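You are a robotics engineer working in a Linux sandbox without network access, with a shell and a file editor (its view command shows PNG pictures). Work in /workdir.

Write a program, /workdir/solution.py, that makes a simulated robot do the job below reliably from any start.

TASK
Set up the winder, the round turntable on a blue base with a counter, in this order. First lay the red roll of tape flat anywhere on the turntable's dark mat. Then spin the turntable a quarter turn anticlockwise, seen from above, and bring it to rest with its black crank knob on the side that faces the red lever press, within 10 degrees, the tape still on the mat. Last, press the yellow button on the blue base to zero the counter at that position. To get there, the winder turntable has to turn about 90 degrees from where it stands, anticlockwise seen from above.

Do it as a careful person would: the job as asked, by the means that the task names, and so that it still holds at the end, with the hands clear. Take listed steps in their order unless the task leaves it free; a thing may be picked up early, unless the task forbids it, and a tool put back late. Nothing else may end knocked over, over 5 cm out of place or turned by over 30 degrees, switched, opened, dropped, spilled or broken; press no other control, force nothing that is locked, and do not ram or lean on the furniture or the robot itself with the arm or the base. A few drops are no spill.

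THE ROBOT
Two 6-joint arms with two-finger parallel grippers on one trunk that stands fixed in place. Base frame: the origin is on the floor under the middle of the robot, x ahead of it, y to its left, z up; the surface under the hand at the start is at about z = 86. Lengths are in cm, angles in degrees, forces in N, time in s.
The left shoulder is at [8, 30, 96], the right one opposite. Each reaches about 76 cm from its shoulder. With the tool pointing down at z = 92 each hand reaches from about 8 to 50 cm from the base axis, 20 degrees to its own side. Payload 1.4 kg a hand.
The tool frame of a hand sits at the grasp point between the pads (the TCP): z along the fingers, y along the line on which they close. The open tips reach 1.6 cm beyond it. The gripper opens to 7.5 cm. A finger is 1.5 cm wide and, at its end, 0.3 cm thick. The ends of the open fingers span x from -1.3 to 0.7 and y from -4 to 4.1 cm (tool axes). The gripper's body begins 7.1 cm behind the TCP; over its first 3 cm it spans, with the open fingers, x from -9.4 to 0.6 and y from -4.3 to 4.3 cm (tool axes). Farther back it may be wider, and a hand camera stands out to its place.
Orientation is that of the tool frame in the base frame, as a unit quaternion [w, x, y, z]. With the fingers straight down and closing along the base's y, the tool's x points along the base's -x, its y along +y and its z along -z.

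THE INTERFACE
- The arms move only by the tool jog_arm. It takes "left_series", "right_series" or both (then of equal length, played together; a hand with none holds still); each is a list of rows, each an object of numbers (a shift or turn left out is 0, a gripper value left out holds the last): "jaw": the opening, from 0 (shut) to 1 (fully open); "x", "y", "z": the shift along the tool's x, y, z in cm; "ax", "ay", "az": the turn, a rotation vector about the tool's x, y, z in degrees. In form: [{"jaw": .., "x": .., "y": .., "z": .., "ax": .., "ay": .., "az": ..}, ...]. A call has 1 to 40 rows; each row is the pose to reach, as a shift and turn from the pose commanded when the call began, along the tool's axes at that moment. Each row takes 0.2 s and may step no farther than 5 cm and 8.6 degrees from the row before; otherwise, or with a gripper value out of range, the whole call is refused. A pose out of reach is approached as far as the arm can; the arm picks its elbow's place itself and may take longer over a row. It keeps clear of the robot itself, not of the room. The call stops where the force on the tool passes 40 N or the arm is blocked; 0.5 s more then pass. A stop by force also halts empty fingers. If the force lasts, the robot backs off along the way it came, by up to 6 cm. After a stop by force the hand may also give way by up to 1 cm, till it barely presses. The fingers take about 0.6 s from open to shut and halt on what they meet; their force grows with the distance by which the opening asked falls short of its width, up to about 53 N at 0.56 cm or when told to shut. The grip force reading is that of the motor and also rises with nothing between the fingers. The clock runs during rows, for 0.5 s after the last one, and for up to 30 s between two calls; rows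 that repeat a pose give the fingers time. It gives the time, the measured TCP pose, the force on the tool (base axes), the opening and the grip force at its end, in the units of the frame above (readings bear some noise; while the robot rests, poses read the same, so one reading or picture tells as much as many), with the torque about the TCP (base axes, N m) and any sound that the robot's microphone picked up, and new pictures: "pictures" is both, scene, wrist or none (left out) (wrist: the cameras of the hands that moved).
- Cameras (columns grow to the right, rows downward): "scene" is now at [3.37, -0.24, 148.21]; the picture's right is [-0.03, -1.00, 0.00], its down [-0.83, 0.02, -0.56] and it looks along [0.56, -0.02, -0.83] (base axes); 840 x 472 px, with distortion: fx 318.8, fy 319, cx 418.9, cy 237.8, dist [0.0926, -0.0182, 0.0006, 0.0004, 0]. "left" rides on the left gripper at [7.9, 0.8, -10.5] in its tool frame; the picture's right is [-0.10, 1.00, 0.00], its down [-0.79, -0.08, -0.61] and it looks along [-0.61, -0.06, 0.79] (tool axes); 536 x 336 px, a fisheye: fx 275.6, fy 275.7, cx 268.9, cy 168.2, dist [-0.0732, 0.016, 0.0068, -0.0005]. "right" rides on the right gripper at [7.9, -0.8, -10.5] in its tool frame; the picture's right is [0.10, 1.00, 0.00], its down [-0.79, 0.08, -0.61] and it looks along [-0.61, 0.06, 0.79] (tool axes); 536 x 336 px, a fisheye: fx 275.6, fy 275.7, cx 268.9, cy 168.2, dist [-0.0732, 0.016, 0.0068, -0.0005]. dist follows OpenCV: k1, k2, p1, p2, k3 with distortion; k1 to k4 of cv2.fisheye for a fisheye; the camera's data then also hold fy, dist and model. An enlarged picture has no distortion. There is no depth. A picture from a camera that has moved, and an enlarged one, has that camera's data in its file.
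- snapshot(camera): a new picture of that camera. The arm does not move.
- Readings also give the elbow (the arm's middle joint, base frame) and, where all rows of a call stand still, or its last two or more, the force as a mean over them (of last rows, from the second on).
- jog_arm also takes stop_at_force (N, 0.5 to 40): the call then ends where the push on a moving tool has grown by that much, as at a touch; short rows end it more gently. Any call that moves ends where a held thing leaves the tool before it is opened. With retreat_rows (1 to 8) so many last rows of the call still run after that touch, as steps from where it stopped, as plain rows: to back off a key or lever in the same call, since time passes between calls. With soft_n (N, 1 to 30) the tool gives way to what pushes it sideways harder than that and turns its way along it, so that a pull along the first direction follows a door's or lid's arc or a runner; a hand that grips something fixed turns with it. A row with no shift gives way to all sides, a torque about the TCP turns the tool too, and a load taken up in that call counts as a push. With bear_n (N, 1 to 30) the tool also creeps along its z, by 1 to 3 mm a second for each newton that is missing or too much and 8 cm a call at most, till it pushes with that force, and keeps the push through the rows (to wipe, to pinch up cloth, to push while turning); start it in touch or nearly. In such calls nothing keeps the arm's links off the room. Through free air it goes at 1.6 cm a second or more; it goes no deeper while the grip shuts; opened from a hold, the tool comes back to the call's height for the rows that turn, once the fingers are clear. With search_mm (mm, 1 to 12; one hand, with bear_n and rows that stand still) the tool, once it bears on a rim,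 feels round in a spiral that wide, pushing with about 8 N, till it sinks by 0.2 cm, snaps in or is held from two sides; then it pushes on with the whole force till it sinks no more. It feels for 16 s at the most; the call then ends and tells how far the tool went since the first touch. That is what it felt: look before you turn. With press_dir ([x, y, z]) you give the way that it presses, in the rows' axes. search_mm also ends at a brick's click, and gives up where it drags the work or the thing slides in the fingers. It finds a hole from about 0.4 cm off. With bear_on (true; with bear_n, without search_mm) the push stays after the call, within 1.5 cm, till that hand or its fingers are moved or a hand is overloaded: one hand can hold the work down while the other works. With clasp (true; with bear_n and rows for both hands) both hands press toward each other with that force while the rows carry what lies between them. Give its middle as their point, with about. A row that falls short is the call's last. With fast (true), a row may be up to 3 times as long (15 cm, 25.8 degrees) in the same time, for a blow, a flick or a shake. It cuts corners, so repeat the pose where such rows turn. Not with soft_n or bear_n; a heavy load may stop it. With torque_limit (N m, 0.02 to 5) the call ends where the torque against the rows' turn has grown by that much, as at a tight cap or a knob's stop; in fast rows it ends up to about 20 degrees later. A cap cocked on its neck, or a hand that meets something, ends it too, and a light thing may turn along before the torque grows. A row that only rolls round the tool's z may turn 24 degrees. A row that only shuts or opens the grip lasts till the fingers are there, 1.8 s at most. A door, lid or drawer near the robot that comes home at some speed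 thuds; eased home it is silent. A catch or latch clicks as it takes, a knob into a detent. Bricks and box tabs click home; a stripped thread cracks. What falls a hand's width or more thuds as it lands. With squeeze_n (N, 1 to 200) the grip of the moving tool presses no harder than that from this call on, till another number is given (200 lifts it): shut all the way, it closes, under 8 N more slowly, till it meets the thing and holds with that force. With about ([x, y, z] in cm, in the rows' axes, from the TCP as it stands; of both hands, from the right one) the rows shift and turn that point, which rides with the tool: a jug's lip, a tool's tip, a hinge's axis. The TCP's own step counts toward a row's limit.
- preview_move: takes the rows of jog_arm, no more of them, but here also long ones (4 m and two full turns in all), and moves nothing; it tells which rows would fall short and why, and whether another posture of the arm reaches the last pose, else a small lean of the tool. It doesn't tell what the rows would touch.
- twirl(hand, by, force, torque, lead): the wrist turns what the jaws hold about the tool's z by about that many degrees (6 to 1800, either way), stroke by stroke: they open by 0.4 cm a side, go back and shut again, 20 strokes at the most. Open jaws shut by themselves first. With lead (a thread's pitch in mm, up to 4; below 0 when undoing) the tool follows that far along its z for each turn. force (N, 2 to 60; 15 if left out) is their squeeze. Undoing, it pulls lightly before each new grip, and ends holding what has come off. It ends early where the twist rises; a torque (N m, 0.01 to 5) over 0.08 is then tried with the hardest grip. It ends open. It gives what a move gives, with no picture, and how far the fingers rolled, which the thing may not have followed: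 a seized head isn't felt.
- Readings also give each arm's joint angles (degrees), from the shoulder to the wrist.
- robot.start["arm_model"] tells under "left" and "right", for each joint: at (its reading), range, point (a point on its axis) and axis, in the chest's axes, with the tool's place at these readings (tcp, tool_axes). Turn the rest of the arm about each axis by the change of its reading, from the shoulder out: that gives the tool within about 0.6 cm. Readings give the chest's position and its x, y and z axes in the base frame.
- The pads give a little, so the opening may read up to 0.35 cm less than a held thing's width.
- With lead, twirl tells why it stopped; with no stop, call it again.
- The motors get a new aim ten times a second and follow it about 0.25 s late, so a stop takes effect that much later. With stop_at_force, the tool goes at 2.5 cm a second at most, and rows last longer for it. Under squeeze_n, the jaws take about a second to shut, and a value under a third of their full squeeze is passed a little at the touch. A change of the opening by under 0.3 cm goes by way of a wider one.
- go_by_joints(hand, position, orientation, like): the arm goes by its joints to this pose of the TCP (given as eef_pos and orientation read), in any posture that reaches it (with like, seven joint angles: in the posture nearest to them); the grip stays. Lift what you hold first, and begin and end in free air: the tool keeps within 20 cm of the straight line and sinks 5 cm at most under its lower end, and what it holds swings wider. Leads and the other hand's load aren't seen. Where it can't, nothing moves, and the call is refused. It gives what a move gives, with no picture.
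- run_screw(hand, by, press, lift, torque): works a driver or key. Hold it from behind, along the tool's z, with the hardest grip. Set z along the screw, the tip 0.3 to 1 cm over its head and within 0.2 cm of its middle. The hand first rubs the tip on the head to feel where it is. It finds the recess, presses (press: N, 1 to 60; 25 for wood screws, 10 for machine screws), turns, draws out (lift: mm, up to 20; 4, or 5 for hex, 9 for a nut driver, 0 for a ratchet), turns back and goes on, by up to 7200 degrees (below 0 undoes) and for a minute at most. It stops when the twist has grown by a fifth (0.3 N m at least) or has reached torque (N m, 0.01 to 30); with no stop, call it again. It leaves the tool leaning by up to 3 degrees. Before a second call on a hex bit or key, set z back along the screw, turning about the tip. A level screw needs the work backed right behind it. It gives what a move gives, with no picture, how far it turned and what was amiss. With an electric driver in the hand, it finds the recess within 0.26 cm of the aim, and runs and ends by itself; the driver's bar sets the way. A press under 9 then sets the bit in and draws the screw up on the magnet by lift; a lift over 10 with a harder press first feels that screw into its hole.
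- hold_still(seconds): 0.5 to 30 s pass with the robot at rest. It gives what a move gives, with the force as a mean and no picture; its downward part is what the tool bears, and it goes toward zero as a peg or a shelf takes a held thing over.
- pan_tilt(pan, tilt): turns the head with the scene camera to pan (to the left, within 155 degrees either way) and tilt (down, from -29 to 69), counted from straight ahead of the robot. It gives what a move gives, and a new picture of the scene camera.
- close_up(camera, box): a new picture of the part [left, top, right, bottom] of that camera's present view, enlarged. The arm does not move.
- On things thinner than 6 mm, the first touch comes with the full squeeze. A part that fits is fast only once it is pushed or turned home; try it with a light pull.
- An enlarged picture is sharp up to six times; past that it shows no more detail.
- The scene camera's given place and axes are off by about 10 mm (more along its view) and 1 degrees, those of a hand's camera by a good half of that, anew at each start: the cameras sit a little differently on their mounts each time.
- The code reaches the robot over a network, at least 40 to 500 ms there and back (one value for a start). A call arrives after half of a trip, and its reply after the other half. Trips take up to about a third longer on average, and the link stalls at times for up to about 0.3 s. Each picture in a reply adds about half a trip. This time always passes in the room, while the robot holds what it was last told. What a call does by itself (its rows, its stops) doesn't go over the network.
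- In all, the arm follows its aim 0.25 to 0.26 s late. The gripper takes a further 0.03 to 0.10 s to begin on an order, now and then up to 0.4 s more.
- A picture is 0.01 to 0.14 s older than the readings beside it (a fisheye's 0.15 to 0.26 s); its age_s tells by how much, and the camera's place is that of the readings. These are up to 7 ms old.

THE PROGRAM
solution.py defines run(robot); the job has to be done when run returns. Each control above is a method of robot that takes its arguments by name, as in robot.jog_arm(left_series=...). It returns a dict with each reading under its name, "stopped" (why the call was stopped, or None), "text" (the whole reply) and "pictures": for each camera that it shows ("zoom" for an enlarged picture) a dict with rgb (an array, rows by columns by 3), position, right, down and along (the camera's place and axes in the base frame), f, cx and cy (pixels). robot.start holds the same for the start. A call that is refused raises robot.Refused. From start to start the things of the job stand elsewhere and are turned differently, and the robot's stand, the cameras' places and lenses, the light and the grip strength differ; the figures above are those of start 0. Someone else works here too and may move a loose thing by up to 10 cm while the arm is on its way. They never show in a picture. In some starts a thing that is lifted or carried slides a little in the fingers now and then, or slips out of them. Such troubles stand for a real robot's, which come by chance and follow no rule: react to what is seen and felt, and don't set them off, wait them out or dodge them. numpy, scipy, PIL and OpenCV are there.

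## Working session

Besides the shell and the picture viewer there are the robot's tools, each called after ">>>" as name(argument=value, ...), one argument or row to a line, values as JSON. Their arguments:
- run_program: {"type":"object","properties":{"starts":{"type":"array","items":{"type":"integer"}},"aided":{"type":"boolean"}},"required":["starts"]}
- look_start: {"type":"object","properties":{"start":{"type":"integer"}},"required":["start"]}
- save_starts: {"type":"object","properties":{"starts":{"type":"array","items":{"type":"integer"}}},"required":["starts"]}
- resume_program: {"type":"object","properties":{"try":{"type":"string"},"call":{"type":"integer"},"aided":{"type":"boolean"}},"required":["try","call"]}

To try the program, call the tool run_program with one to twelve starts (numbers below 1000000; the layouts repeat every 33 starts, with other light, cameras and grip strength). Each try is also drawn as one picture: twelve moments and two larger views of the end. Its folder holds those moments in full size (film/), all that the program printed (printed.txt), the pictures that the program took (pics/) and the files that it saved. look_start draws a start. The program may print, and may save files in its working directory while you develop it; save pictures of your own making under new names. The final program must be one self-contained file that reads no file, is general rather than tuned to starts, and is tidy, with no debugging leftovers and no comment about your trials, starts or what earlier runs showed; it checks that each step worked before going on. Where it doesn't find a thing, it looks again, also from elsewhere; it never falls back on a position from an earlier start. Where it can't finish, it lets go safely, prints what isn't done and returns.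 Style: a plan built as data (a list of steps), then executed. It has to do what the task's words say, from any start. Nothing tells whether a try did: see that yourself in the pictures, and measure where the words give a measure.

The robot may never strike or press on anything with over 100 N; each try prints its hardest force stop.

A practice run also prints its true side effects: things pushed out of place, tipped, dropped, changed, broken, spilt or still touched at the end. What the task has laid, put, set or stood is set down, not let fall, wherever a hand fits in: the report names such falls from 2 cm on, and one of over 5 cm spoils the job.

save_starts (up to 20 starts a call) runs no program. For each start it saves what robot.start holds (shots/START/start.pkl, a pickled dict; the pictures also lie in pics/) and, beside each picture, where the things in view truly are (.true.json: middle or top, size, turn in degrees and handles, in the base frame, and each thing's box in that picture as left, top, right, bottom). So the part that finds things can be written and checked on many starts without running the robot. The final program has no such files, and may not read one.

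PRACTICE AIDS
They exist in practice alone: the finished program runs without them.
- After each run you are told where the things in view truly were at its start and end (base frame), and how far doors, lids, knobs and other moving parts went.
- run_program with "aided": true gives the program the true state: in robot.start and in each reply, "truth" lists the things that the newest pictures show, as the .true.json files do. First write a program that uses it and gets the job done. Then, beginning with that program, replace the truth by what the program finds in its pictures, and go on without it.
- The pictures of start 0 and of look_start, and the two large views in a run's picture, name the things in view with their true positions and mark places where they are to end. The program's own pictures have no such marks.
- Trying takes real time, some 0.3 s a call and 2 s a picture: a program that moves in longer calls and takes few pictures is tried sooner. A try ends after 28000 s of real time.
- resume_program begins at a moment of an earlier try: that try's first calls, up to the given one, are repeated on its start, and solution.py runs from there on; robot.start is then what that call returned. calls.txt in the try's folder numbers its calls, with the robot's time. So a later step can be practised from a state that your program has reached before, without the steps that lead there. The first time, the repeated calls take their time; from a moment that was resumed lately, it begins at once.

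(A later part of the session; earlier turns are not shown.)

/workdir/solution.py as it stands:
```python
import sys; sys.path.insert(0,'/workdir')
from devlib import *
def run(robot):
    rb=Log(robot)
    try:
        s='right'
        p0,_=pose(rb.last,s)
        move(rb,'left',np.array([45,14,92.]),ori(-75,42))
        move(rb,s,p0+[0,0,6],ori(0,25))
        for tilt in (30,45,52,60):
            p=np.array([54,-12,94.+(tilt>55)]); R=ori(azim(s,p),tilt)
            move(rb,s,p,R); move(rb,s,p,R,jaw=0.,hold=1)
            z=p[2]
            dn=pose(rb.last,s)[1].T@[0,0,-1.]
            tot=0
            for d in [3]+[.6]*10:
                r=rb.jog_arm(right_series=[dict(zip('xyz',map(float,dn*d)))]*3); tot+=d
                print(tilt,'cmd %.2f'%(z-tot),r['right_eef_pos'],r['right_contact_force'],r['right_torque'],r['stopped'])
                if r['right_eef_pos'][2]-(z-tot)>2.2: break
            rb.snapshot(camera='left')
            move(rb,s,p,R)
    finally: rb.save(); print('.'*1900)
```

```bash
cd /workdir && cat -n main.py | sed -n 420,900p; cat devtail.py; cat mont.py; cat tab.py
```

```text
   420	                self.follow([pose], speed=3.0)
   421	                return
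   422	            self.follow([frame(max(0.6, height - 2.5) * UP) @ pose], speed=5.0)
   423	        raise Setback(f"something is in the way under the {self.side} hand")
   424	
   425	    def grip(self, opening, squeeze=20):
   426	        self.holding = False
   427	        self.jog([{"jaw": opening / FULL_OPENING}] * 3, squeeze_n=squeeze)
   428	
   429	    def rise(self, height):
   430	        """Lift the fingertips to a height, drawing back as needed to stay within reach."""
   431	        up = height - carry(self.pose, TIP)[2]
   432	        if up > 0:
   433	            poses = [drawn_back(self.pose, back, up) for back in np.arange(0, 12, 0.5)]
   434	            self.go(next((pose for pose in poses if self.reaches(pose, 0.3)), poses[-1]), tolerance=1.0, speed=6.0)
   435	
   436	    def park(self, swing=15):
   437	        self.go(tool_pose(self.base + polar(21, self.sign * swing, 6.0), self.sign * swing, 25), tolerance=1.5)
   438	
   439	    # -- seeing
   440	
   441	    def look(self):
   442	        view = View(self.robot.snapshot(camera=self.side)["pictures"][self.side])
   443	        self.reading = view.pose @ inv(self.stated_mount)
   444	        return view
   445	
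   446	    def calibrate(self, view):
   447	        """Find how the camera sits on the hand from the outline of the fingers."""
   448	        edge = FINGER_EDGE + [0, self.opening / 2, 0]
   449	        fingers = [Shape(edge, "dark", 10, False), Shape(edge[::-1] * [1, -1, 1], "dark", 10, False)]
   450	        seen = inv(self.stated_mount)
   451	        _, shift = view.best_shift(seen, fingers, 36)
   452	        numbers, shares = view.fit(lambda six: offset(six) @ seen, fingers, np.zeros(6), [0.4] * 6,
   453	                                   np.r_[shift, 0, 0, 0], reaches=(8, 5, 3, 2))
   454	        if min(shares) > 0.6:
   455	            self.mount = inv(offset(numbers) @ seen)
   456	
   457	    def seen(self, pose, error):
   458	        return inv(self.true(self.reading, error) @ self.mount) @ pose
   459	
   460	    def sight_winder(self, winder):
   461	        """Correct the hand's pose by a picture of the winder; gives the knob's angle if it shows."""
   462	        view, shapes = self.look(), [MAT, BUTTON_CAP]
   463	        camera = (self.pose @ self.mount)[:3, :3]
   464	        for sizes in ([0], [0, -1, 1]):
   465	            guesses = []
   466	            for nearer, pitch, roll in product(sizes, repeat=3):
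   467	                guess = self.error + np.r_[2.0 * nearer * camera[:, 2], 0.0, 3.0 * pitch, 4.0 * roll]
   468	                score, shift = view.best_shift(self.seen(winder, guess), shapes, 48)
   469	                guesses.append((score, guess - np.r_[camera @ shift, 0, 0, 0]))
   470	            guesses.sort(key=lambda guess: -guess[0])
   471	            fits = [view.fit(lambda six: self.seen(winder, six), shapes, self.error, [2.0] * 3 + [3.0] * 3, guess)
   472	                    for _, guess in guesses[:5]]
   473	            error, shares = max(fits, key=lambda fit: sum(fit[1]))
   474	            if min(shares) > 0.55:
   475	                self.error = error
   476	                return view.knob_angle(self.seen(winder, error))
   477	        raise Setback(f"the {self.side} camera does not show the winder clearly")
   478	
   479	    def sight_tape(self, place):
   480	        """Where the tape lies, by a picture that also corrects the hand's height and lean."""
   481	        view, camera = self.look(), self.pose @ self.mount
   482	
   483	        def model(numbers):
   484	            return self.seen(frame([*numbers[6:], place[2]]), numbers[:6])
   485	
   486	        fits = []
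   487	        for patch in (carry(camera, patch) for patch in view.red_patches()):
   488	            if norm(patch - place) < 15 and abs(patch[2] - place[2]) < 4:
   489	                prior = np.r_[self.error, patch[:2]]
   490	                guess = prior + np.r_[0, 0, place[2] - patch[2], np.zeros(5)]
   491	                fits.append(view.fit(model, [TAPE_ROLL, TAPE_HOLE], prior, [0.5, 0.5, 1.5, 1.5, 3, 2, 5, 5], guess))
   492	        numbers, shares = max(fits, key=lambda fit: sum(fit[1]), default=(None, [0, 0]))
   493	        if min(shares) < 0.5:
   494	            raise Setback(f"the {self.side} camera does not show the tape lying where it was")
   495	        self.error = numbers[:6]
   496	        return np.r_[numbers[6:], place[2]]
   497	
   498	    def sight_held_tape(self):
   499	        """The middle of the held tape in the tool frame."""
   500	        patches = [carry(self.mount, patch) for patch in self.look().red_patches()]
   501	        middle = min(patches, key=norm, default=None)
   502	        if middle is None or norm(middle) > 4.0:
   503	            raise Setback("the tape is not between the fingers")
   504	        return middle * [1, 0, 1]
   505	
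   506	    # -- room
   507	
   508	    def clearance(self, pose, opening, winder, knob):
   509	        """The least gap between the hand and the knob, and between its camera and what lies below."""
   510	        across = np.linspace(0, 1, 4)
   511	        fingers = [(0.6, side * (opening / 2 + share * np.interp(z, [-5.5, -1, 1.6], [2.5, 0.8, 0.3])), z)
   512	                   for z in np.arange(1.6, -8.5, -1) for share in across for side in (-1, 1)]
   513	        body = list(product([0.6], np.linspace(-4.3, 4.3, 9), [-7.1, -8.5, -10]))
   514	        stalk = np.linspace([-1.5, 0, -12.5], self.stated_mount[:3, 3], 9)
   515	        points = carry(inv(winder) @ pose, np.r_[fingers, body, stalk])
   516	        camera = points[-1]
   517	
   518	        def to_post(foot, radius, top):
   519	            return np.hypot(np.maximum(norm(points[:, :2] - foot[:2], axis=1) - radius, 0),
   520	                            np.maximum(points[:, 2] - top, 0)).min()
   521	
   522	        return min(to_post(polar(KNOB_ORBIT, knob), KNOB_RADIUS, KNOB_TOP),
   523	                   to_post(np.zeros(2), SPINDLE_RADIUS, SPINDLE_TOP),
   524	                   norm(camera - np.clip(camera, *COUNTER_BOX)) - 1.8,
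   525	                   np.hypot(max(norm(camera[:2]) - RIM_RADIUS, 0), max(camera[2], 0)) - 1.8)
   526	
   527	    def stance(self, places, heading, point=TIP, leans=range(LOW_LEAN, HIGH_LEAN + 1)):
   528	        """The least lean that reaches all places, and the poses there; None if out of reach."""
   529	        for lean in leans:
   530	            poses = [tool_pose(place, heading, lean, point) for place in places]
   531	            if all(self.reaches(pose) for pose in poses):
   532	                return lean, poses
   533	        return None
   534	
   535	
   536	# ---------------------------------------------------------------- the job
   537	
   538	class Job:
   539	    """What is known about the bench, and the steps that work on it."""
   540	
   541	    def __init__(self, robot):
   542	        self.robot = robot
   543	        self.head = Head(robot)
   544	        self.hands = [Hand(robot, side) for side in ("left", "right")]
   545	        self.winder = self.knob = self.goal = self.tape = self.hand = None
   546	        self.zeroed = False
   547	
   548	    # -- getting ready and looking
   549	
   550	    def get_ready(self):
   551	        for hand in self.hands:
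   552	            if hand.mount is None:
   553	                hand.calibrate(hand.look())
   554	            hand.rise(BENCH_Z + 7)
   555	            hand.park()
   556	            if hand.mount is None:
   557	                hand.calibrate(hand.look())
   558	
   559	    def inspect(self):
   560	        """Measure the winder, its knob and the tape; look elsewhere and move the arms if one is hidden."""
   561	        self.knob = self.tape = None
   562	        for swing in (None, 50):
   563	            for hand in self.hands if swing else []:
   564	                hand.park(swing)
   565	            for view in self.head.views():
   566	                measured = self.head.measure_winder(view) if self.knob is None else None
   567	                if measured:
   568	                    winder, self.knob, zoom = measured
   569	                    if self.winder is None:
   570	                        self.winder, self.goal = winder, self.knob + QUARTER_TURN
   571	                        self.hand = min(self.hands, key=lambda hand: norm(winder[:3, 3] - hand.base))
   572	                    self.latest_winder = winder
   573	                    self.tape = self.head.find_tape(zoom, winder)
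   574	                if self.knob is not None:
   575	                    self.tape = self.tape or self.head.find_tape(view, self.latest_winder)
   576	                if self.tape:
   577	                    self.tape_spot = carry(inv(self.latest_winder), self.tape.place)
   578	                    return
   579	
   580	    def withdraw(self):
   581	        """Bring the hands clear; a tape still held is first set down."""
   582	        for hand in self.hands:
   583	            if norm((hand.pose[:3, 3] - hand.base)[:2]) > 26:
   584	                hand.rise(BENCH_Z + MAT_HEIGHT + KNOB_TOP + 1.5)
   585	                hand.go(drawn_back(hand.pose, 8, 1), tolerance=1.5)
   586	                hand.park()
   587	
   588	    def face_winder(self, side_step=0.0):
   589	        """Hold the hand in front of the winder and measure it from there."""
   590	        hand = self.hand
   591	        place = self.winder[:3, 3] + polar(-21, hand.heading_to(self.winder[:3, 3]) + side_step, 6.5)
   592	        hand.go(tool_pose(place, bearing(self.winder[:3, 3] - place) - side_step / 2, LOW_LEAN), tolerance=0.8)
   593	        knob = hand.sight_winder(self.winder)
   594	        if knob is not None:
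   595	            self.knob = knob
   596	
   597	    # -- checks
   598	
   599	    def is_ready(self):
   600	        return self.knob is not None and all(hand.mount is not None for hand in self.hands)
   601	
   602	    def tape_is_on_mat(self):
   603	        return (self.tape is not None and abs(self.tape.axis[2]) > 0.97 and self.tape_spot[2] > 0
   604	                and norm(self.tape_spot[:2]) < MAT_RADIUS - TAPE_RADIUS + 0.3)
   605	
   606	    def knob_faces_press(self):
   607	        return self.knob is not None and abs(wrap(self.goal - self.knob)) < TURN_TOLERANCE
   608	
   609	    def counter_is_zeroed(self):
   610	        return self.zeroed
   611	
   612	    # -- the tape
   613	
   614	    def pick_tape(self, hand):
   615	        def grasp(place):
   616	            return tool_pose(place + (0.25 - TAPE_HEIGHT / 2) * UP, hand.heading_to(place), LOW_LEAN)
   617	
   618	        place = self.tape.place.copy()
   619	        place[2] = BENCH_Z + TAPE_HEIGHT / 2
   620	        hand.grip(FULL_OPENING)
   621	        for _ in range(4):
   622	            hand.go(drawn_back(grasp(place), 5.0, 5.5))
   623	            previous, place = place, hand.sight_tape(place)
   624	            if norm(place - previous) < 3.0:
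   625	                break
   626	        hand.go(drawn_back(grasp(place), 2.5, 3.0), tolerance=0.3, speed=6.0)
   627	        previous, place = place, hand.sight_tape(place)
   628	        if norm(place - previous) > 1.5:
   629	            raise Setback("the tape was moved")
   630	        hand.lower(grasp(place))
   631	        hand.grip(0.0)
   632	        if not 1.8 * TAPE_RADIUS < hand.opening < 2.15 * TAPE_RADIUS:
   633	            hand.grip(FULL_OPENING)
   634	            raise Setback("the fingers did not close across the tape")
   635	        hand.holding = True
   636	        hand.rise(BENCH_Z + 5.0)
   637	
   638	    def spot_on_mat(self, held):
   639	        """The pose that lays the held tape on the mat with the least lean, clear of the knob."""
   640	        hand = self.hand
   641	        nearest = bearing(carry(inv(self.winder), hand.base))
   642	        for radius in (7.0, 7.5, 8.5, 9.5, 10.3):
   643	            options = []
   644	            for angle, swing in product(np.arange(-80, 81, 5), np.arange(-20, 21, 5)):
   645	                place = carry(self.winder, polar(radius, nearest + angle, TAPE_HEIGHT / 2))
   646	                heading = hand.heading_to(place) + swing
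   647	                stance = hand.stance([place], heading, held, range(LOW_LEAN, HIGH_LEAN + 1, 2))
   648	                if stance:
   649	                    lean, (pose,) = stance
   650	                    gap = min(hand.clearance(drawn_back(pose, back, up), FULL_OPENING, self.winder, self.knob)
   651	                              for back, up in ((0, 0), (2, 2.5), (5, 2.5), (8, 2.5)))
   652	                    if gap > 1.0:
   653	                        options.append((lean - 4 * min(gap, 2.0) + abs(swing) / 5, pose))
   654	            if options:
   655	                return min(options, key=lambda option: option[0])[1]
   656	        raise Setback("no spot on the mat is within reach")
   657	
   658	    def lay_tape(self):
   659	        if self.tape is None:
   660	            raise Setback("the tape is nowhere to be seen")
   661	        hand = self.hand
   662	        self.pick_tape(hand)
   663	        self.face_winder(side_step=-15 * hand.sign)
   664	        pose = self.spot_on_mat(hand.sight_held_tape())
   665	        hand.go(drawn_back(pose, 12.0, 3.5), tolerance=1.0)
   666	        hand.go(drawn_back(pose, 1.2, 2.5), speed=8.0)
   667	        hand.lower(pose)
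   668	        hand.grip(FULL_OPENING)
   669	        hand.go(drawn_back(pose, 1.5, 3.0), speed=5.0)
   670	        hand.go(drawn_back(pose, 9.0, 6.5), tolerance=1.5)
   671	
   672	    # -- the turntable
   673	
   674	    def plan_stroke(self, angle):
   675	        """Poses that draw the fingertips along the rim through an angle, clear of the knob."""
   676	        hand = self.hand
   677	        nearest = bearing(carry(inv(self.winder), hand.base))
   678	        track = (MAT_RADIUS + RIM_RADIUS) / 2
   679	        shares = np.linspace(0, 1, 7)
   680	        options = []
   681	        for aside, swing in product(np.arange(-45, 46, 5), (-10, 0, 10)):
   682	            places = carry(self.winder, [polar(track, nearest + aside + (share - 0.5) * angle, RIM_Z) for share in shares])
   683	            stance = hand.stance(places, hand.heading_to(places[3]) + swing, leans=range(LOW_LEAN + 4, HIGH_LEAN + 1, 2))
   684	            if stance:
   685	                lean, poses = stance
   686	                gap = min(hand.clearance(drawn_back(poses[k], back, up), 0.0, self.winder, self.knob + shares[k] * angle)
   687	                          for k in (0, 3, 6) for back, up in ((0, 0), (3, 3), (6, 5)))
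   688	                if gap > 1.2:
   689	                    options.append((lean - 4 * min(gap, 2.5) + abs(swing) / 5 + abs(aside) / 20, poses))
   690	        if not options:
   691	            raise Setback("no stretch of the rim is within reach")
   692	        return min(options, key=lambda option: option[0])[1]
   693	
   694	    def turn_table(self):
   695	        hand = self.hand
   696	        hand.grip(0.0)
   697	        for _ in range(6):
   698	            self.face_winder()
   699	            remaining = wrap(self.goal - self.knob)
   700	            if abs(remaining) < TURN_TOLERANCE - 1.5:
   701	                return
   702	            poses = self.plan_stroke(remaining / np.ceil(abs(remaining) / 50))
   703	            hand.go(drawn_back(poses[0], 6.0, 6.5), tolerance=1.0)
   704	            hand.go(drawn_back(poses[0], 1.0, 2.5), speed=8.0)
   705	            hand.lower(poses[0])
   706	            hand.follow([hand.pose], speed=3.0, press=1.5)
   707	            hand.follow(poses[1:], speed=3.0, press=1.5)
   708	            hand.rise(self.winder[2, 3] + 3.0)
   709	            hand.go(drawn_back(poses[-1], 6.0, 6.5), tolerance=1.0)
   710	
   711	    # -- the button
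   712	
   713	    def press_button(self):
   714	        hand = self.hand
   715	        hand.grip(0.0)
   716	        self.face_winder()
   717	        button = carry(self.winder, BUTTON)
   718	        _, (pose,) = hand.stance([button], hand.heading_to(button))
   719	        hand.go(drawn_back(pose, 1.5, 3.5), tolerance=0.3, speed=8.0)
   720	        hand.sight_winder(self.winder)
   721	        hand.lower(pose)
   722	        for depth in (0.5, 1.0, 1.0, 1.0):
   723	            hand.look()
   724	            hand.follow([frame(-depth * UP) @ hand.pose], speed=3.0)
   725	        hand.look()
   726	        self.zeroed = True
   727	        hand.follow([frame(6 * UP) @ hand.pose], speed=4.0)
   728	
   729	
   730	Step = namedtuple("Step", "aim act check tries")
   731	
   732	PLAN = [
   733	    Step("find the winder with the hands ready", Job.get_ready, Job.is_ready, 2),
   734	    Step("lay the tape flat on the mat", Job.lay_tape, Job.tape_is_on_mat, 3),
   735	    Step("turn the knob a quarter turn, to the press", Job.turn_table, Job.knob_faces_press, 2),
   736	    Step("press the yellow button", Job.press_button, Job.counter_is_zeroed, 2),
   737	]
   738	
   739	
   740	def run(robot):
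   741	    job = Job(robot)
   742	    tries = Counter()
   743	    while True:
   744	        open_steps = [step for step in PLAN if not step.check(job)]
   745	        if not open_steps:
   746	            print("Done.")
   747	            return
   748	        step = open_steps[0]
   749	        if tries[step] == step.tries:
   750	            print("Not done: " + "; ".join(step.aim for step in open_steps) + ".")
   751	            return
   752	        tries[step] += 1
   753	        job.zeroed = False
   754	        for action in (step.act, Job.withdraw, Job.inspect):
   755	            try:
   756	                action(job)
   757	            except (Setback, robot.Refused) as trouble:
   758	                print(f"While trying to {step.aim}: {trouble}.")


# ---- development logging (not part of the final program)
import pickle as _pickle, sys as _sys, traceback as _tb
np.set_printoptions(precision=2, suppress=True, linewidth=170)
_run = run
_NOTES = open('notes.txt', 'w')
def _note(*a): print(*a, file=_NOTES, flush=True)
class _Log:
    def __init__(s, robot):
        s._r = robot; s.start = robot.start; s.Refused = robot.Refused; s.log = [('start', {}, robot.start)]
    def __getattr__(s, n):
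        f = getattr(s._r, n)
        def g(**k):
            r = f(**k); s.log.append((n, k, r))
            if n == 'jog_arm':
                side = 'left' if 'left_series' in k else 'right'; rows = k[side + '_series']
                extra = [l for l in r['text'].split('\n') if not l.startswith(('t:', 'left_', 'right_', 'chest', 'head', 'left joints', 'right joints'))]
                _note('  #%d' % (len(s.log) - 1), r['t'], side[0], len(rows), r[side + '_eef_pos'], 'F', r[side + '_contact_force'], 'w', r[side + '_width'], 'el', r[side + '_joint angles'][3], r['stopped'] or '', *extra)
            else: _note('  #%d' % (len(s.log) - 1), n, k)
            return r
        return g
def _trace(cls, name, show):
    f = getattr(cls, name)
    def g(self, *a, **k):
        try: r = f(self, *a, **k)
        except Setback as e: _note(name, 'SETBACK', e); raise
        _note(name, *show(self, a, r)); return r
    setattr(cls, name, g)
_lean = lambda p: (p[:3, 3], 'head %.1f lean %.1f' % (bearing(p[:3, 2]), np.degrees(np.arccos(-p[2, 2]))))
_trace(View, 'fit', lambda s, a, r: (r[0], np.array(r[1])))
_trace(Hand, 'sight_winder', lambda s, a, r: (s.error, 'knob', r, *_lean(s.pose)))
_trace(Hand, 'sight_tape', lambda s, a, r: (s.error, 'tape', r, *_lean(s.pose)))
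_trace(Hand, 'sight_held_tape', lambda s, a, r: (r,))
_trace(Hand, 'lower', lambda s, a, r: (*_lean(a[0]), 'miss', s.pose[:3, 3] - a[0][:3, 3], 'tip', carry(s.pose, TIP)))
_trace(Job, 'inspect', lambda s, a, r: (None if s.winder is None else (s.winder[:3, 3], round(bearing(s.winder[:3, 0]), 1)), 'knob', s.knob, 'goal', s.goal, s.tape, getattr(s, 'tape_spot', None)))
def run(robot):
    rb = _Log(robot)
    try: _run(rb)
    finally: _pickle.dump(rb.log, open('log.pkl', 'wb'))
import sys,cv2,numpy as np
def mont(files,out,cols=3,scale=1.0,labels=None):
    ims=[]
    for i,f in enumerate(files):
        im=cv2.imread(f) if isinstance(f,str) else f
        if scale!=1: im=cv2.resize(im,None,fx=scale,fy=scale,interpolation=cv2.INTER_AREA if scale<1 else cv2.INTER_CUBIC)
        im=im.copy()
        if labels: cv2.putText(im,str(labels[i]),(5,18),0,0.55,(0,255,255),2)
        ims.append(im)
    h=max(i.shape[0] for i in ims); w=max(i.shape[1] for i in ims)
    rows=(len(ims)+cols-1)//cols
    M=np.zeros((rows*h,cols*w,3),np.uint8)
    for i,im in enumerate(ims): M[i//cols*h:i//cols*h+im.shape[0],i%cols*w:i%cols*w+im.shape[1]]=im
    cv2.imwrite(out,M)
if __name__=='__main__':
    mont(sys.argv[4:],sys.argv[1],int(sys.argv[2]),float(sys.argv[3]),[f.split('/')[-1] for f in sys.argv[4:]])
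import json,pickle,sys,os,numpy as np
for s in sorted(int(x) for x in os.listdir('shots')):
    T={}
    for c in ('left','right','scene'):
        for t in json.load(open(f'shots/{s}/pics/000_{c}.true.json'))['things']: T[t['name']]=t
    st=pickle.load(open(f'shots/{s}/start.pkl','rb'))
    g=lambda n,k: T.get(n,{}).get(k)
    print(s,'tape',g('insulating tape','centre'),g('insulating tape','size'),'piv',g('winder turntable','pivot'),'h',g('winder turntable','handles'),g('winder turntable','now'),'yaw',g('winder mat','yaw'),g('winder mat','size'),'btn',g('counter reset button','handles'),'ram',g('press ram','centre'),'L',st['left_eef_pos'],st['head pan, tilt'])
```

```bash
cd /workdir && cat main.py devtail.py > solution.py && python tab.py | cut -c1-200 | head -34
```

```text
0 tape [48.4, 14.9, 86.9] [6.2, 6.2, 1.9] piv [77.0, -17.0, 90.5] h [[63.8, -17.0, 94.2]] 0.0 yaw -90.0 [22.4, 22.4] btn [[60.9, -20.5, 90.1]] ram [66.5, -47.0, 101.5] L [39.69, 29.94, 88.68] [-1.7, 5
1 tape [47.0, 6.2, 86.9] [6.2, 6.2, 1.9] piv [77.0, -12.0, 90.5] h [[63.8, -12.0, 94.2]] 0.0 yaw -90.0 [22.4, 22.4] btn [[60.9, -15.5, 90.1]] ram [66.5, -42.0, 101.5] L [39.76, 30.28, 88.67] [-5.3, 56
2 tape [53.6, 7.8, 86.9] [6.2, 6.2, 1.9] piv [82.0, -12.0, 90.5] h [[68.8, -12.0, 94.2]] 0.0 yaw -90.0 [22.4, 22.4] btn [[65.9, -15.5, 90.1]] ram [71.5, -42.0, 101.5] L [39.57, 29.78, 88.6] [10.0, 40.
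3 tape [43.7, -1.6, 86.9] [6.2, 6.2, 1.9] piv [77.0, -7.0, 90.5] h [[63.8, -7.0, 94.2]] 0.0 yaw -90.0 [22.4, 22.4] btn [[60.9, -10.5, 90.1]] ram [66.5, -37.0, 101.5] L [39.44, 30.21, 88.92] [-7.8, 48.
4 tape [47.0, -3.1, 86.9] [6.2, 6.2, 1.9] piv [82.0, -12.0, 90.5] h [[68.8, -12.0, 94.2]] 0.0 yaw -90.0 [22.4, 22.4] btn [[65.9, -15.5, 90.1]] ram [71.5, -42.0, 101.5] L [39.65, 30.32, 88.82] [-19.3, 
5 tape [51.5, 14.4, 86.9] [6.2, 6.2, 1.9] piv [77.0, -17.0, 90.5] h [[63.8, -17.0, 94.2]] 0.0 yaw -90.0 [22.4, 22.4] btn [[60.9, -20.5, 90.1]] ram [66.5, -47.0, 101.5] L [39.64, 30.0, 88.68] [-20.3, 5
6 tape [43.4, 10.7, 86.9] [6.2, 6.2, 1.9] piv [82.0, -12.0, 90.5] h [[68.8, -12.0, 94.2]] 0.0 yaw -90.0 [22.4, 22.4] btn [[65.9, -15.5, 90.1]] ram [71.5, -42.0, 101.5] L [39.81, 29.74, 88.57] [15.0, 4
7 tape [34.4, 6.5, 86.9] [6.2, 6.2, 1.9] piv [77.0, 3.0, 90.5] h [[63.8, 3.0, 94.2]] 0.0 yaw -90.0 [22.4, 22.4] btn [[60.9, -0.5, 90.1]] ram [66.5, -27.0, 101.5] L [39.81, 29.95, 88.56] [20.1, 46.3]
8 tape [51.7, -6.9, 86.9] [6.2, 6.2, 1.9] piv [77.0, -17.0, 90.5] h [[63.8, -17.0, 94.2]] 0.0 yaw -90.0 [22.4, 22.4] btn [[60.9, -20.5, 90.1]] ram [66.5, -47.0, 101.5] L [39.33, 29.72, 88.99] [-26.7, 
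9 tape [43.1, 15.8, 86.9] [6.2, 6.2, 1.9] piv [82.0, -12.0, 90.5] h [[68.8, -12.0, 94.2]] 0.0 yaw -90.0 [22.4, 22.4] btn [[65.9, -15.5, 90.1]] ram [71.5, -42.0, 101.5] L [39.81, 30.02, 88.65] [-4.6, 4
10 tape [40.7, -0.7, 86.9] [6.2, 6.2, 1.9] piv [77.0, -7.0, 90.5] h [[63.8, -7.0, 94.2]] 0.0 yaw -90.0 [22.4, 22.4] btn [[60.9, -10.5, 90.1]] ram [66.5, -37.0, 101.5] L [39.63, 30.15, 88.64] [-12.9, 5
11 tape [39.7, -0.9, 86.9] [6.2, 6.2, 1.9] piv [77.0, -17.0, 90.5] h [[63.8, -17.0, 94.2]] 0.0 yaw -90.0 [22.4, 22.4] btn [[60.9, -20.5, 90.1]] ram [66.5, -47.0, 101.5] L [39.84, 30.08, 88.51] [-7.7, 
12 tape [35.9, 7.5, 86.9] [6.2, 6.2, 1.9] piv [77.0, -7.0, 90.5] h [[63.8, -7.0, 94.2]] 0.0 yaw -90.0 [22.4, 22.4] btn [[60.9, -10.5, 90.1]] ram [66.5, -37.0, 101.5] L [39.77, 30.27, 88.65] [-3.8, 45.
13 tape [45.3, -15.8, 86.9] [6.2, 6.2, 1.9] piv [77.0, -12.0, 90.5] h [[63.8, -12.0, 94.2]] 0.0 yaw -90.0 [22.4, 22.4] btn [[60.9, -15.5, 90.1]] ram [66.5, -42.0, 101.5] L [39.81, 29.8, 88.54] [-15.9,
14 tape [43.0, 7.0, 86.9] [6.2, 6.2, 1.9] piv [77.0, 3.0, 90.5] h [[63.8, 3.0, 94.2]] 0.0 yaw -90.0 [22.4, 22.4] btn [[60.9, -0.5, 90.1]] ram [66.5, -27.0, 101.5] L [39.71, 29.93, 88.64] [6.3, 54.3]
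15 tape [54.9, 12.2, 86.9] [6.2, 6.2, 1.9] piv [77.0, 13.0, 90.5] h [[63.8, 13.0, 94.2]] 0.0 yaw -90.0 [22.4, 22.4] btn [[60.9, 9.5, 90.1]] ram [66.5, -17.0, 101.5] L [39.87, 30.02, 88.6] [26.4, 55.0]
16 tape [38.2, 21.4, 86.9] [6.2, 6.2, 1.9] piv [77.0, -7.0, 90.5] h [[63.8, -7.0, 94.2]] 0.0 yaw -90.0 [22.4, 22.4] btn [[60.9, -10.5, 90.1]] ram [66.5, -37.0, 101.5] L [39.32, 30.08, 88.87] [-8.5, 51
17 tape [32.5, 19.7, 86.9] [6.2, 6.2, 1.9] piv [77.0, -7.0, 90.5] h [[63.8, -7.0, 94.2]] 0.0 yaw -90.0 [22.4, 22.4] btn [[60.9, -10.5, 90.1]] ram [66.5, -37.0, 101.5] L [39.82, 30.04, 88.65] [6.0, 54.
18 tape [51.2, -4.9, 86.9] [6.2, 6.2, 1.9] piv [77.0, -17.0, 90.5] h [[63.8, -17.0, 94.2]] 0.0 yaw -90.0 [22.4, 22.4] btn [[60.9, -20.5, 90.1]] ram [66.5, -47.0, 101.5] L [39.9, 29.74, 88.59] [-17.2, 
19 tape [41.6, -7.4, 86.9] [6.2, 6.2, 1.9] piv [77.0, -17.0, 90.5] h [[63.8, -17.0, 94.2]] 0.0 yaw -90.0 [22.4, 22.4] btn [[60.9, -20.5, 90.1]] ram [66.5, -47.0, 101.5] L [39.78, 29.99, 88.59] [-5.4, 
20 tape [47.4, -11.5, 86.9] [6.2, 6.2, 1.9] piv [77.0, 3.0, 90.5] h [[63.8, 3.0, 94.2]] 0.0 yaw -90.0 [22.4, 22.4] btn [[60.9, -0.5, 90.1]] ram [66.5, -27.0, 101.5] L [39.75, 29.92, 88.66] [12.6, 52.7
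21 tape [38.1, 24.1, 86.9] [6.2, 6.2, 1.9] piv [77.0, 13.0, 90.5] h [[63.8, 13.0, 94.2]] 0.0 yaw -90.0 [22.4, 22.4] btn [[60.9, 9.5, 90.1]] ram [66.5, -17.0, 101.5] L [30.82, 30.04, 88.64] [30.9, 48.0
22 tape [43.1, -7.8, 86.9] [6.2, 6.2, 1.9] piv [82.0, -17.0, 90.5] h [[68.8, -17.0, 94.2]] 0.0 yaw -90.0 [22.4, 22.4] btn [[65.9, -20.5, 90.1]] ram [71.5, -47.0, 101.5] L [39.73, 29.98, 88.63] [-19.0,
23 tape [46.2, -10.6, 86.9] [6.2, 6.2, 1.9] piv [82.0, -12.0, 90.5] h [[68.8, -12.0, 94.2]] 0.0 yaw -90.0 [22.4, 22.4] btn [[65.9, -15.5, 90.1]] ram [71.5, -42.0, 101.5] L [39.83, 30.25, 88.67] [-19.6
24 tape [43.2, -6.4, 86.9] [6.2, 6.2, 1.9] piv [77.0, -17.0, 90.5] h [[63.8, -17.0, 94.2]] 0.0 yaw -90.0 [22.4, 22.4] btn [[60.9, -20.5, 90.1]] ram [66.5, -47.0, 101.5] L [39.87, 29.71, 88.58] [5.2, 5
25 tape [57.5, -24.0, 86.9] [6.2, 6.2, 1.9] piv [82.0, -17.0, 90.5] h [[68.8, -17.0, 94.2]] 0.0 yaw -90.0 [22.4, 22.4] btn [[65.9, -20.5, 90.1]] ram [71.5, -47.0, 101.5] L [39.71, 30.04, 89.11] [-6.9,
26 tape [32.7, 11.4, 86.9] [6.2, 6.2, 1.9] piv [77.0, 3.0, 90.5] h [[63.8, 3.0, 94.2]] 0.0 yaw -90.0 [22.4, 22.4] btn [[60.9, -0.5, 90.1]] ram [66.5, -27.0, 101.5] L [39.83, 29.7, 88.65] [18.2, 53.4]
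27 tape [40.0, 4.2, 86.9] [6.2, 6.2, 1.9] piv [77.0, -7.0, 90.5] h [[63.8, -7.0, 94.2]] 0.0 yaw -90.0 [22.4, 22.4] btn [[60.9, -10.5, 90.1]] ram [66.5, -37.0, 101.5] L [39.69, 30.28, 88.66] [-6.9, 56.
28 tape [40.3, -8.2, 86.9] [6.2, 6.2, 1.9] piv [82.0, -12.0, 90.5] h [[68.8, -12.0, 94.2]] 0.0 yaw -90.0 [22.4, 22.4] btn [[65.9, -15.5, 90.1]] ram [71.5, -42.0, 101.5] L [39.64, 30.24, 88.43] [3.0, 5
29 tape [51.8, -8.7, 86.9] [6.2, 6.2, 1.9] piv [77.0, -7.0, 90.5] h [[63.8, -7.0, 94.2]] 0.0 yaw -90.0 [22.4, 22.4] btn [[60.9, -10.5, 90.1]] ram [66.5, -37.0, 101.5] L [39.72, 29.77, 88.64] [-3.9, 54
30 tape [51.6, 4.6, 86.9] [6.2, 6.2, 1.9] piv [82.0, -12.0, 90.5] h [[68.8, -12.0, 94.2]] 0.0 yaw -90.0 [22.4, 22.4] btn [[65.9, -15.5, 90.1]] ram [71.5, -42.0, 101.5] L [39.8, 29.74, 88.71] [-1.4, 49
31 tape [44.1, -3.7, 86.9] [6.2, 6.2, 1.9] piv [77.0, -17.0, 90.5] h [[63.8, -17.0, 94.2]] 0.0 yaw -90.0 [22.4, 22.4] btn [[60.9, -20.5, 90.1]] ram [66.5, -47.0, 101.5] L [39.41, 30.07, 89.06] [-11.1,
32 tape [36.3, 7.9, 86.9] [6.2, 6.2, 1.9] piv [77.0, -7.0, 90.5] h [[63.8, -7.0, 94.2]] 0.0 yaw -90.0 [22.4, 22.4] btn [[60.9, -10.5, 90.1]] ram [66.5, -37.0, 101.5] L [39.98, 30.34, 88.78] [16.3, 44.
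33 tape [48.4, 14.9, 86.9] [6.2, 6.2, 1.9] piv [77.0, -17.0, 90.5] h [[63.8, -17.0, 94.2]] 0.0 yaw -90.0 [22.4, 22.4] btn [[60.9, -20.5, 90.1]] ram [66.5, -47.0, 101.5] L [39.69, 29.71, 88.71] [11.3, 
```

>>> run_program(
  starts=[3],
)

```text
start 3: the program ran to its end; ended at 101 s after 59 calls; force stops 0; side effects: tape is still touched; tape doesn't lie flat; picture: runs/006_start3/film.png
truly, at the start (base frame, cm): insulating tape middle [43.7, -1.6, 86.9], turned -83.0 degrees; winder mat top [77.0, -7.0, 91.3], turned -90.0 degrees; winder turntable middle [76.8, -7.0, 91.0], turned to 0.0 degrees (shut 0.0, open 360.0); counter reset button middle [60.9, -10.5, 89.7], slid to -0.0 (shut 0.0, open 0.3); test splice middle [57.7, -34.0, 86.8], turned -94.0 degrees; red cut wire middle [57.3, 20.5, 86.2]; black cut wire middle [58.2, 19.8, 86.2]; yellow cut wire middle [59.1, 19.1, 86.2]; cut length of spiral wrap middle [62.9, 20.5, 86.3]; test splice middle [57.7, -49.0, 86.8], turned -89.0 degrees; black cut heat-shrink sleeve middle [56.7, 50.5, 86.4]; red cut heat-shrink sleeve middle [59.0, 48.5, 86.4]; press ram middle [66.5, -37.0, 101.5], slid to -0.0 (shut 0.0, open 3.8); blue tubing reel middle [74.5, 18.0, 87.4], turned -90.0 degrees; press lever middle [66.8, -40.6, 114.0], turned to -0.0 degrees (shut 0.0, open 70.0)
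truly, at the end (base frame, cm): insulating tape middle [18.2, -46.9, 102.4], turned -168.0 degrees; winder mat top [77.0, -7.0, 91.3], turned -90.0 degrees; winder turntable middle [76.8, -7.0, 91.0], turned to 0.0 degrees (shut 0.0, open 360.0); counter reset button middle [60.9, -10.5, 89.7], slid to -0.0 (shut 0.0, open 0.3); black cut heat-shrink sleeve middle [56.7, 50.5, 86.4]; test splice middle [57.7, -49.0, 86.8], turned -89.0 degrees; red cut heat-shrink sleeve middle [59.0, 48.5, 86.4]; test splice middle [57.7, -34.0, 86.8], turned -94.0 degrees
truly, parts that move: winder turntable turns from 0 (shut) to 360 (open) degrees: 0 at the start, 0 to 0 on the way, 0 at the end; counter reset button slides from 0 (shut) to 3 (open) mm: -0 at the start, -0 to -0 on the way, -0 at the end; press ram slides from 0 (shut) to 38 (open) mm: -0 at the start, -0 to -0 on the way, -0 at the end; press lever turns from 0 (shut) to 70 (open) degrees: -0 at the start, -0 to -0 on the way, -0 at the end
While trying to lay the tape flat on the mat: the right camera does not show the winder clearly.
While trying to lay the tape flat on the mat: the tape is nowhere to be seen.
While trying to lay the tape flat on the mat: the tape is nowhere to be seen.
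Not done: lay the tape flat on the mat; turn the knob a quarter turn, to the press; press the yellow button.
```

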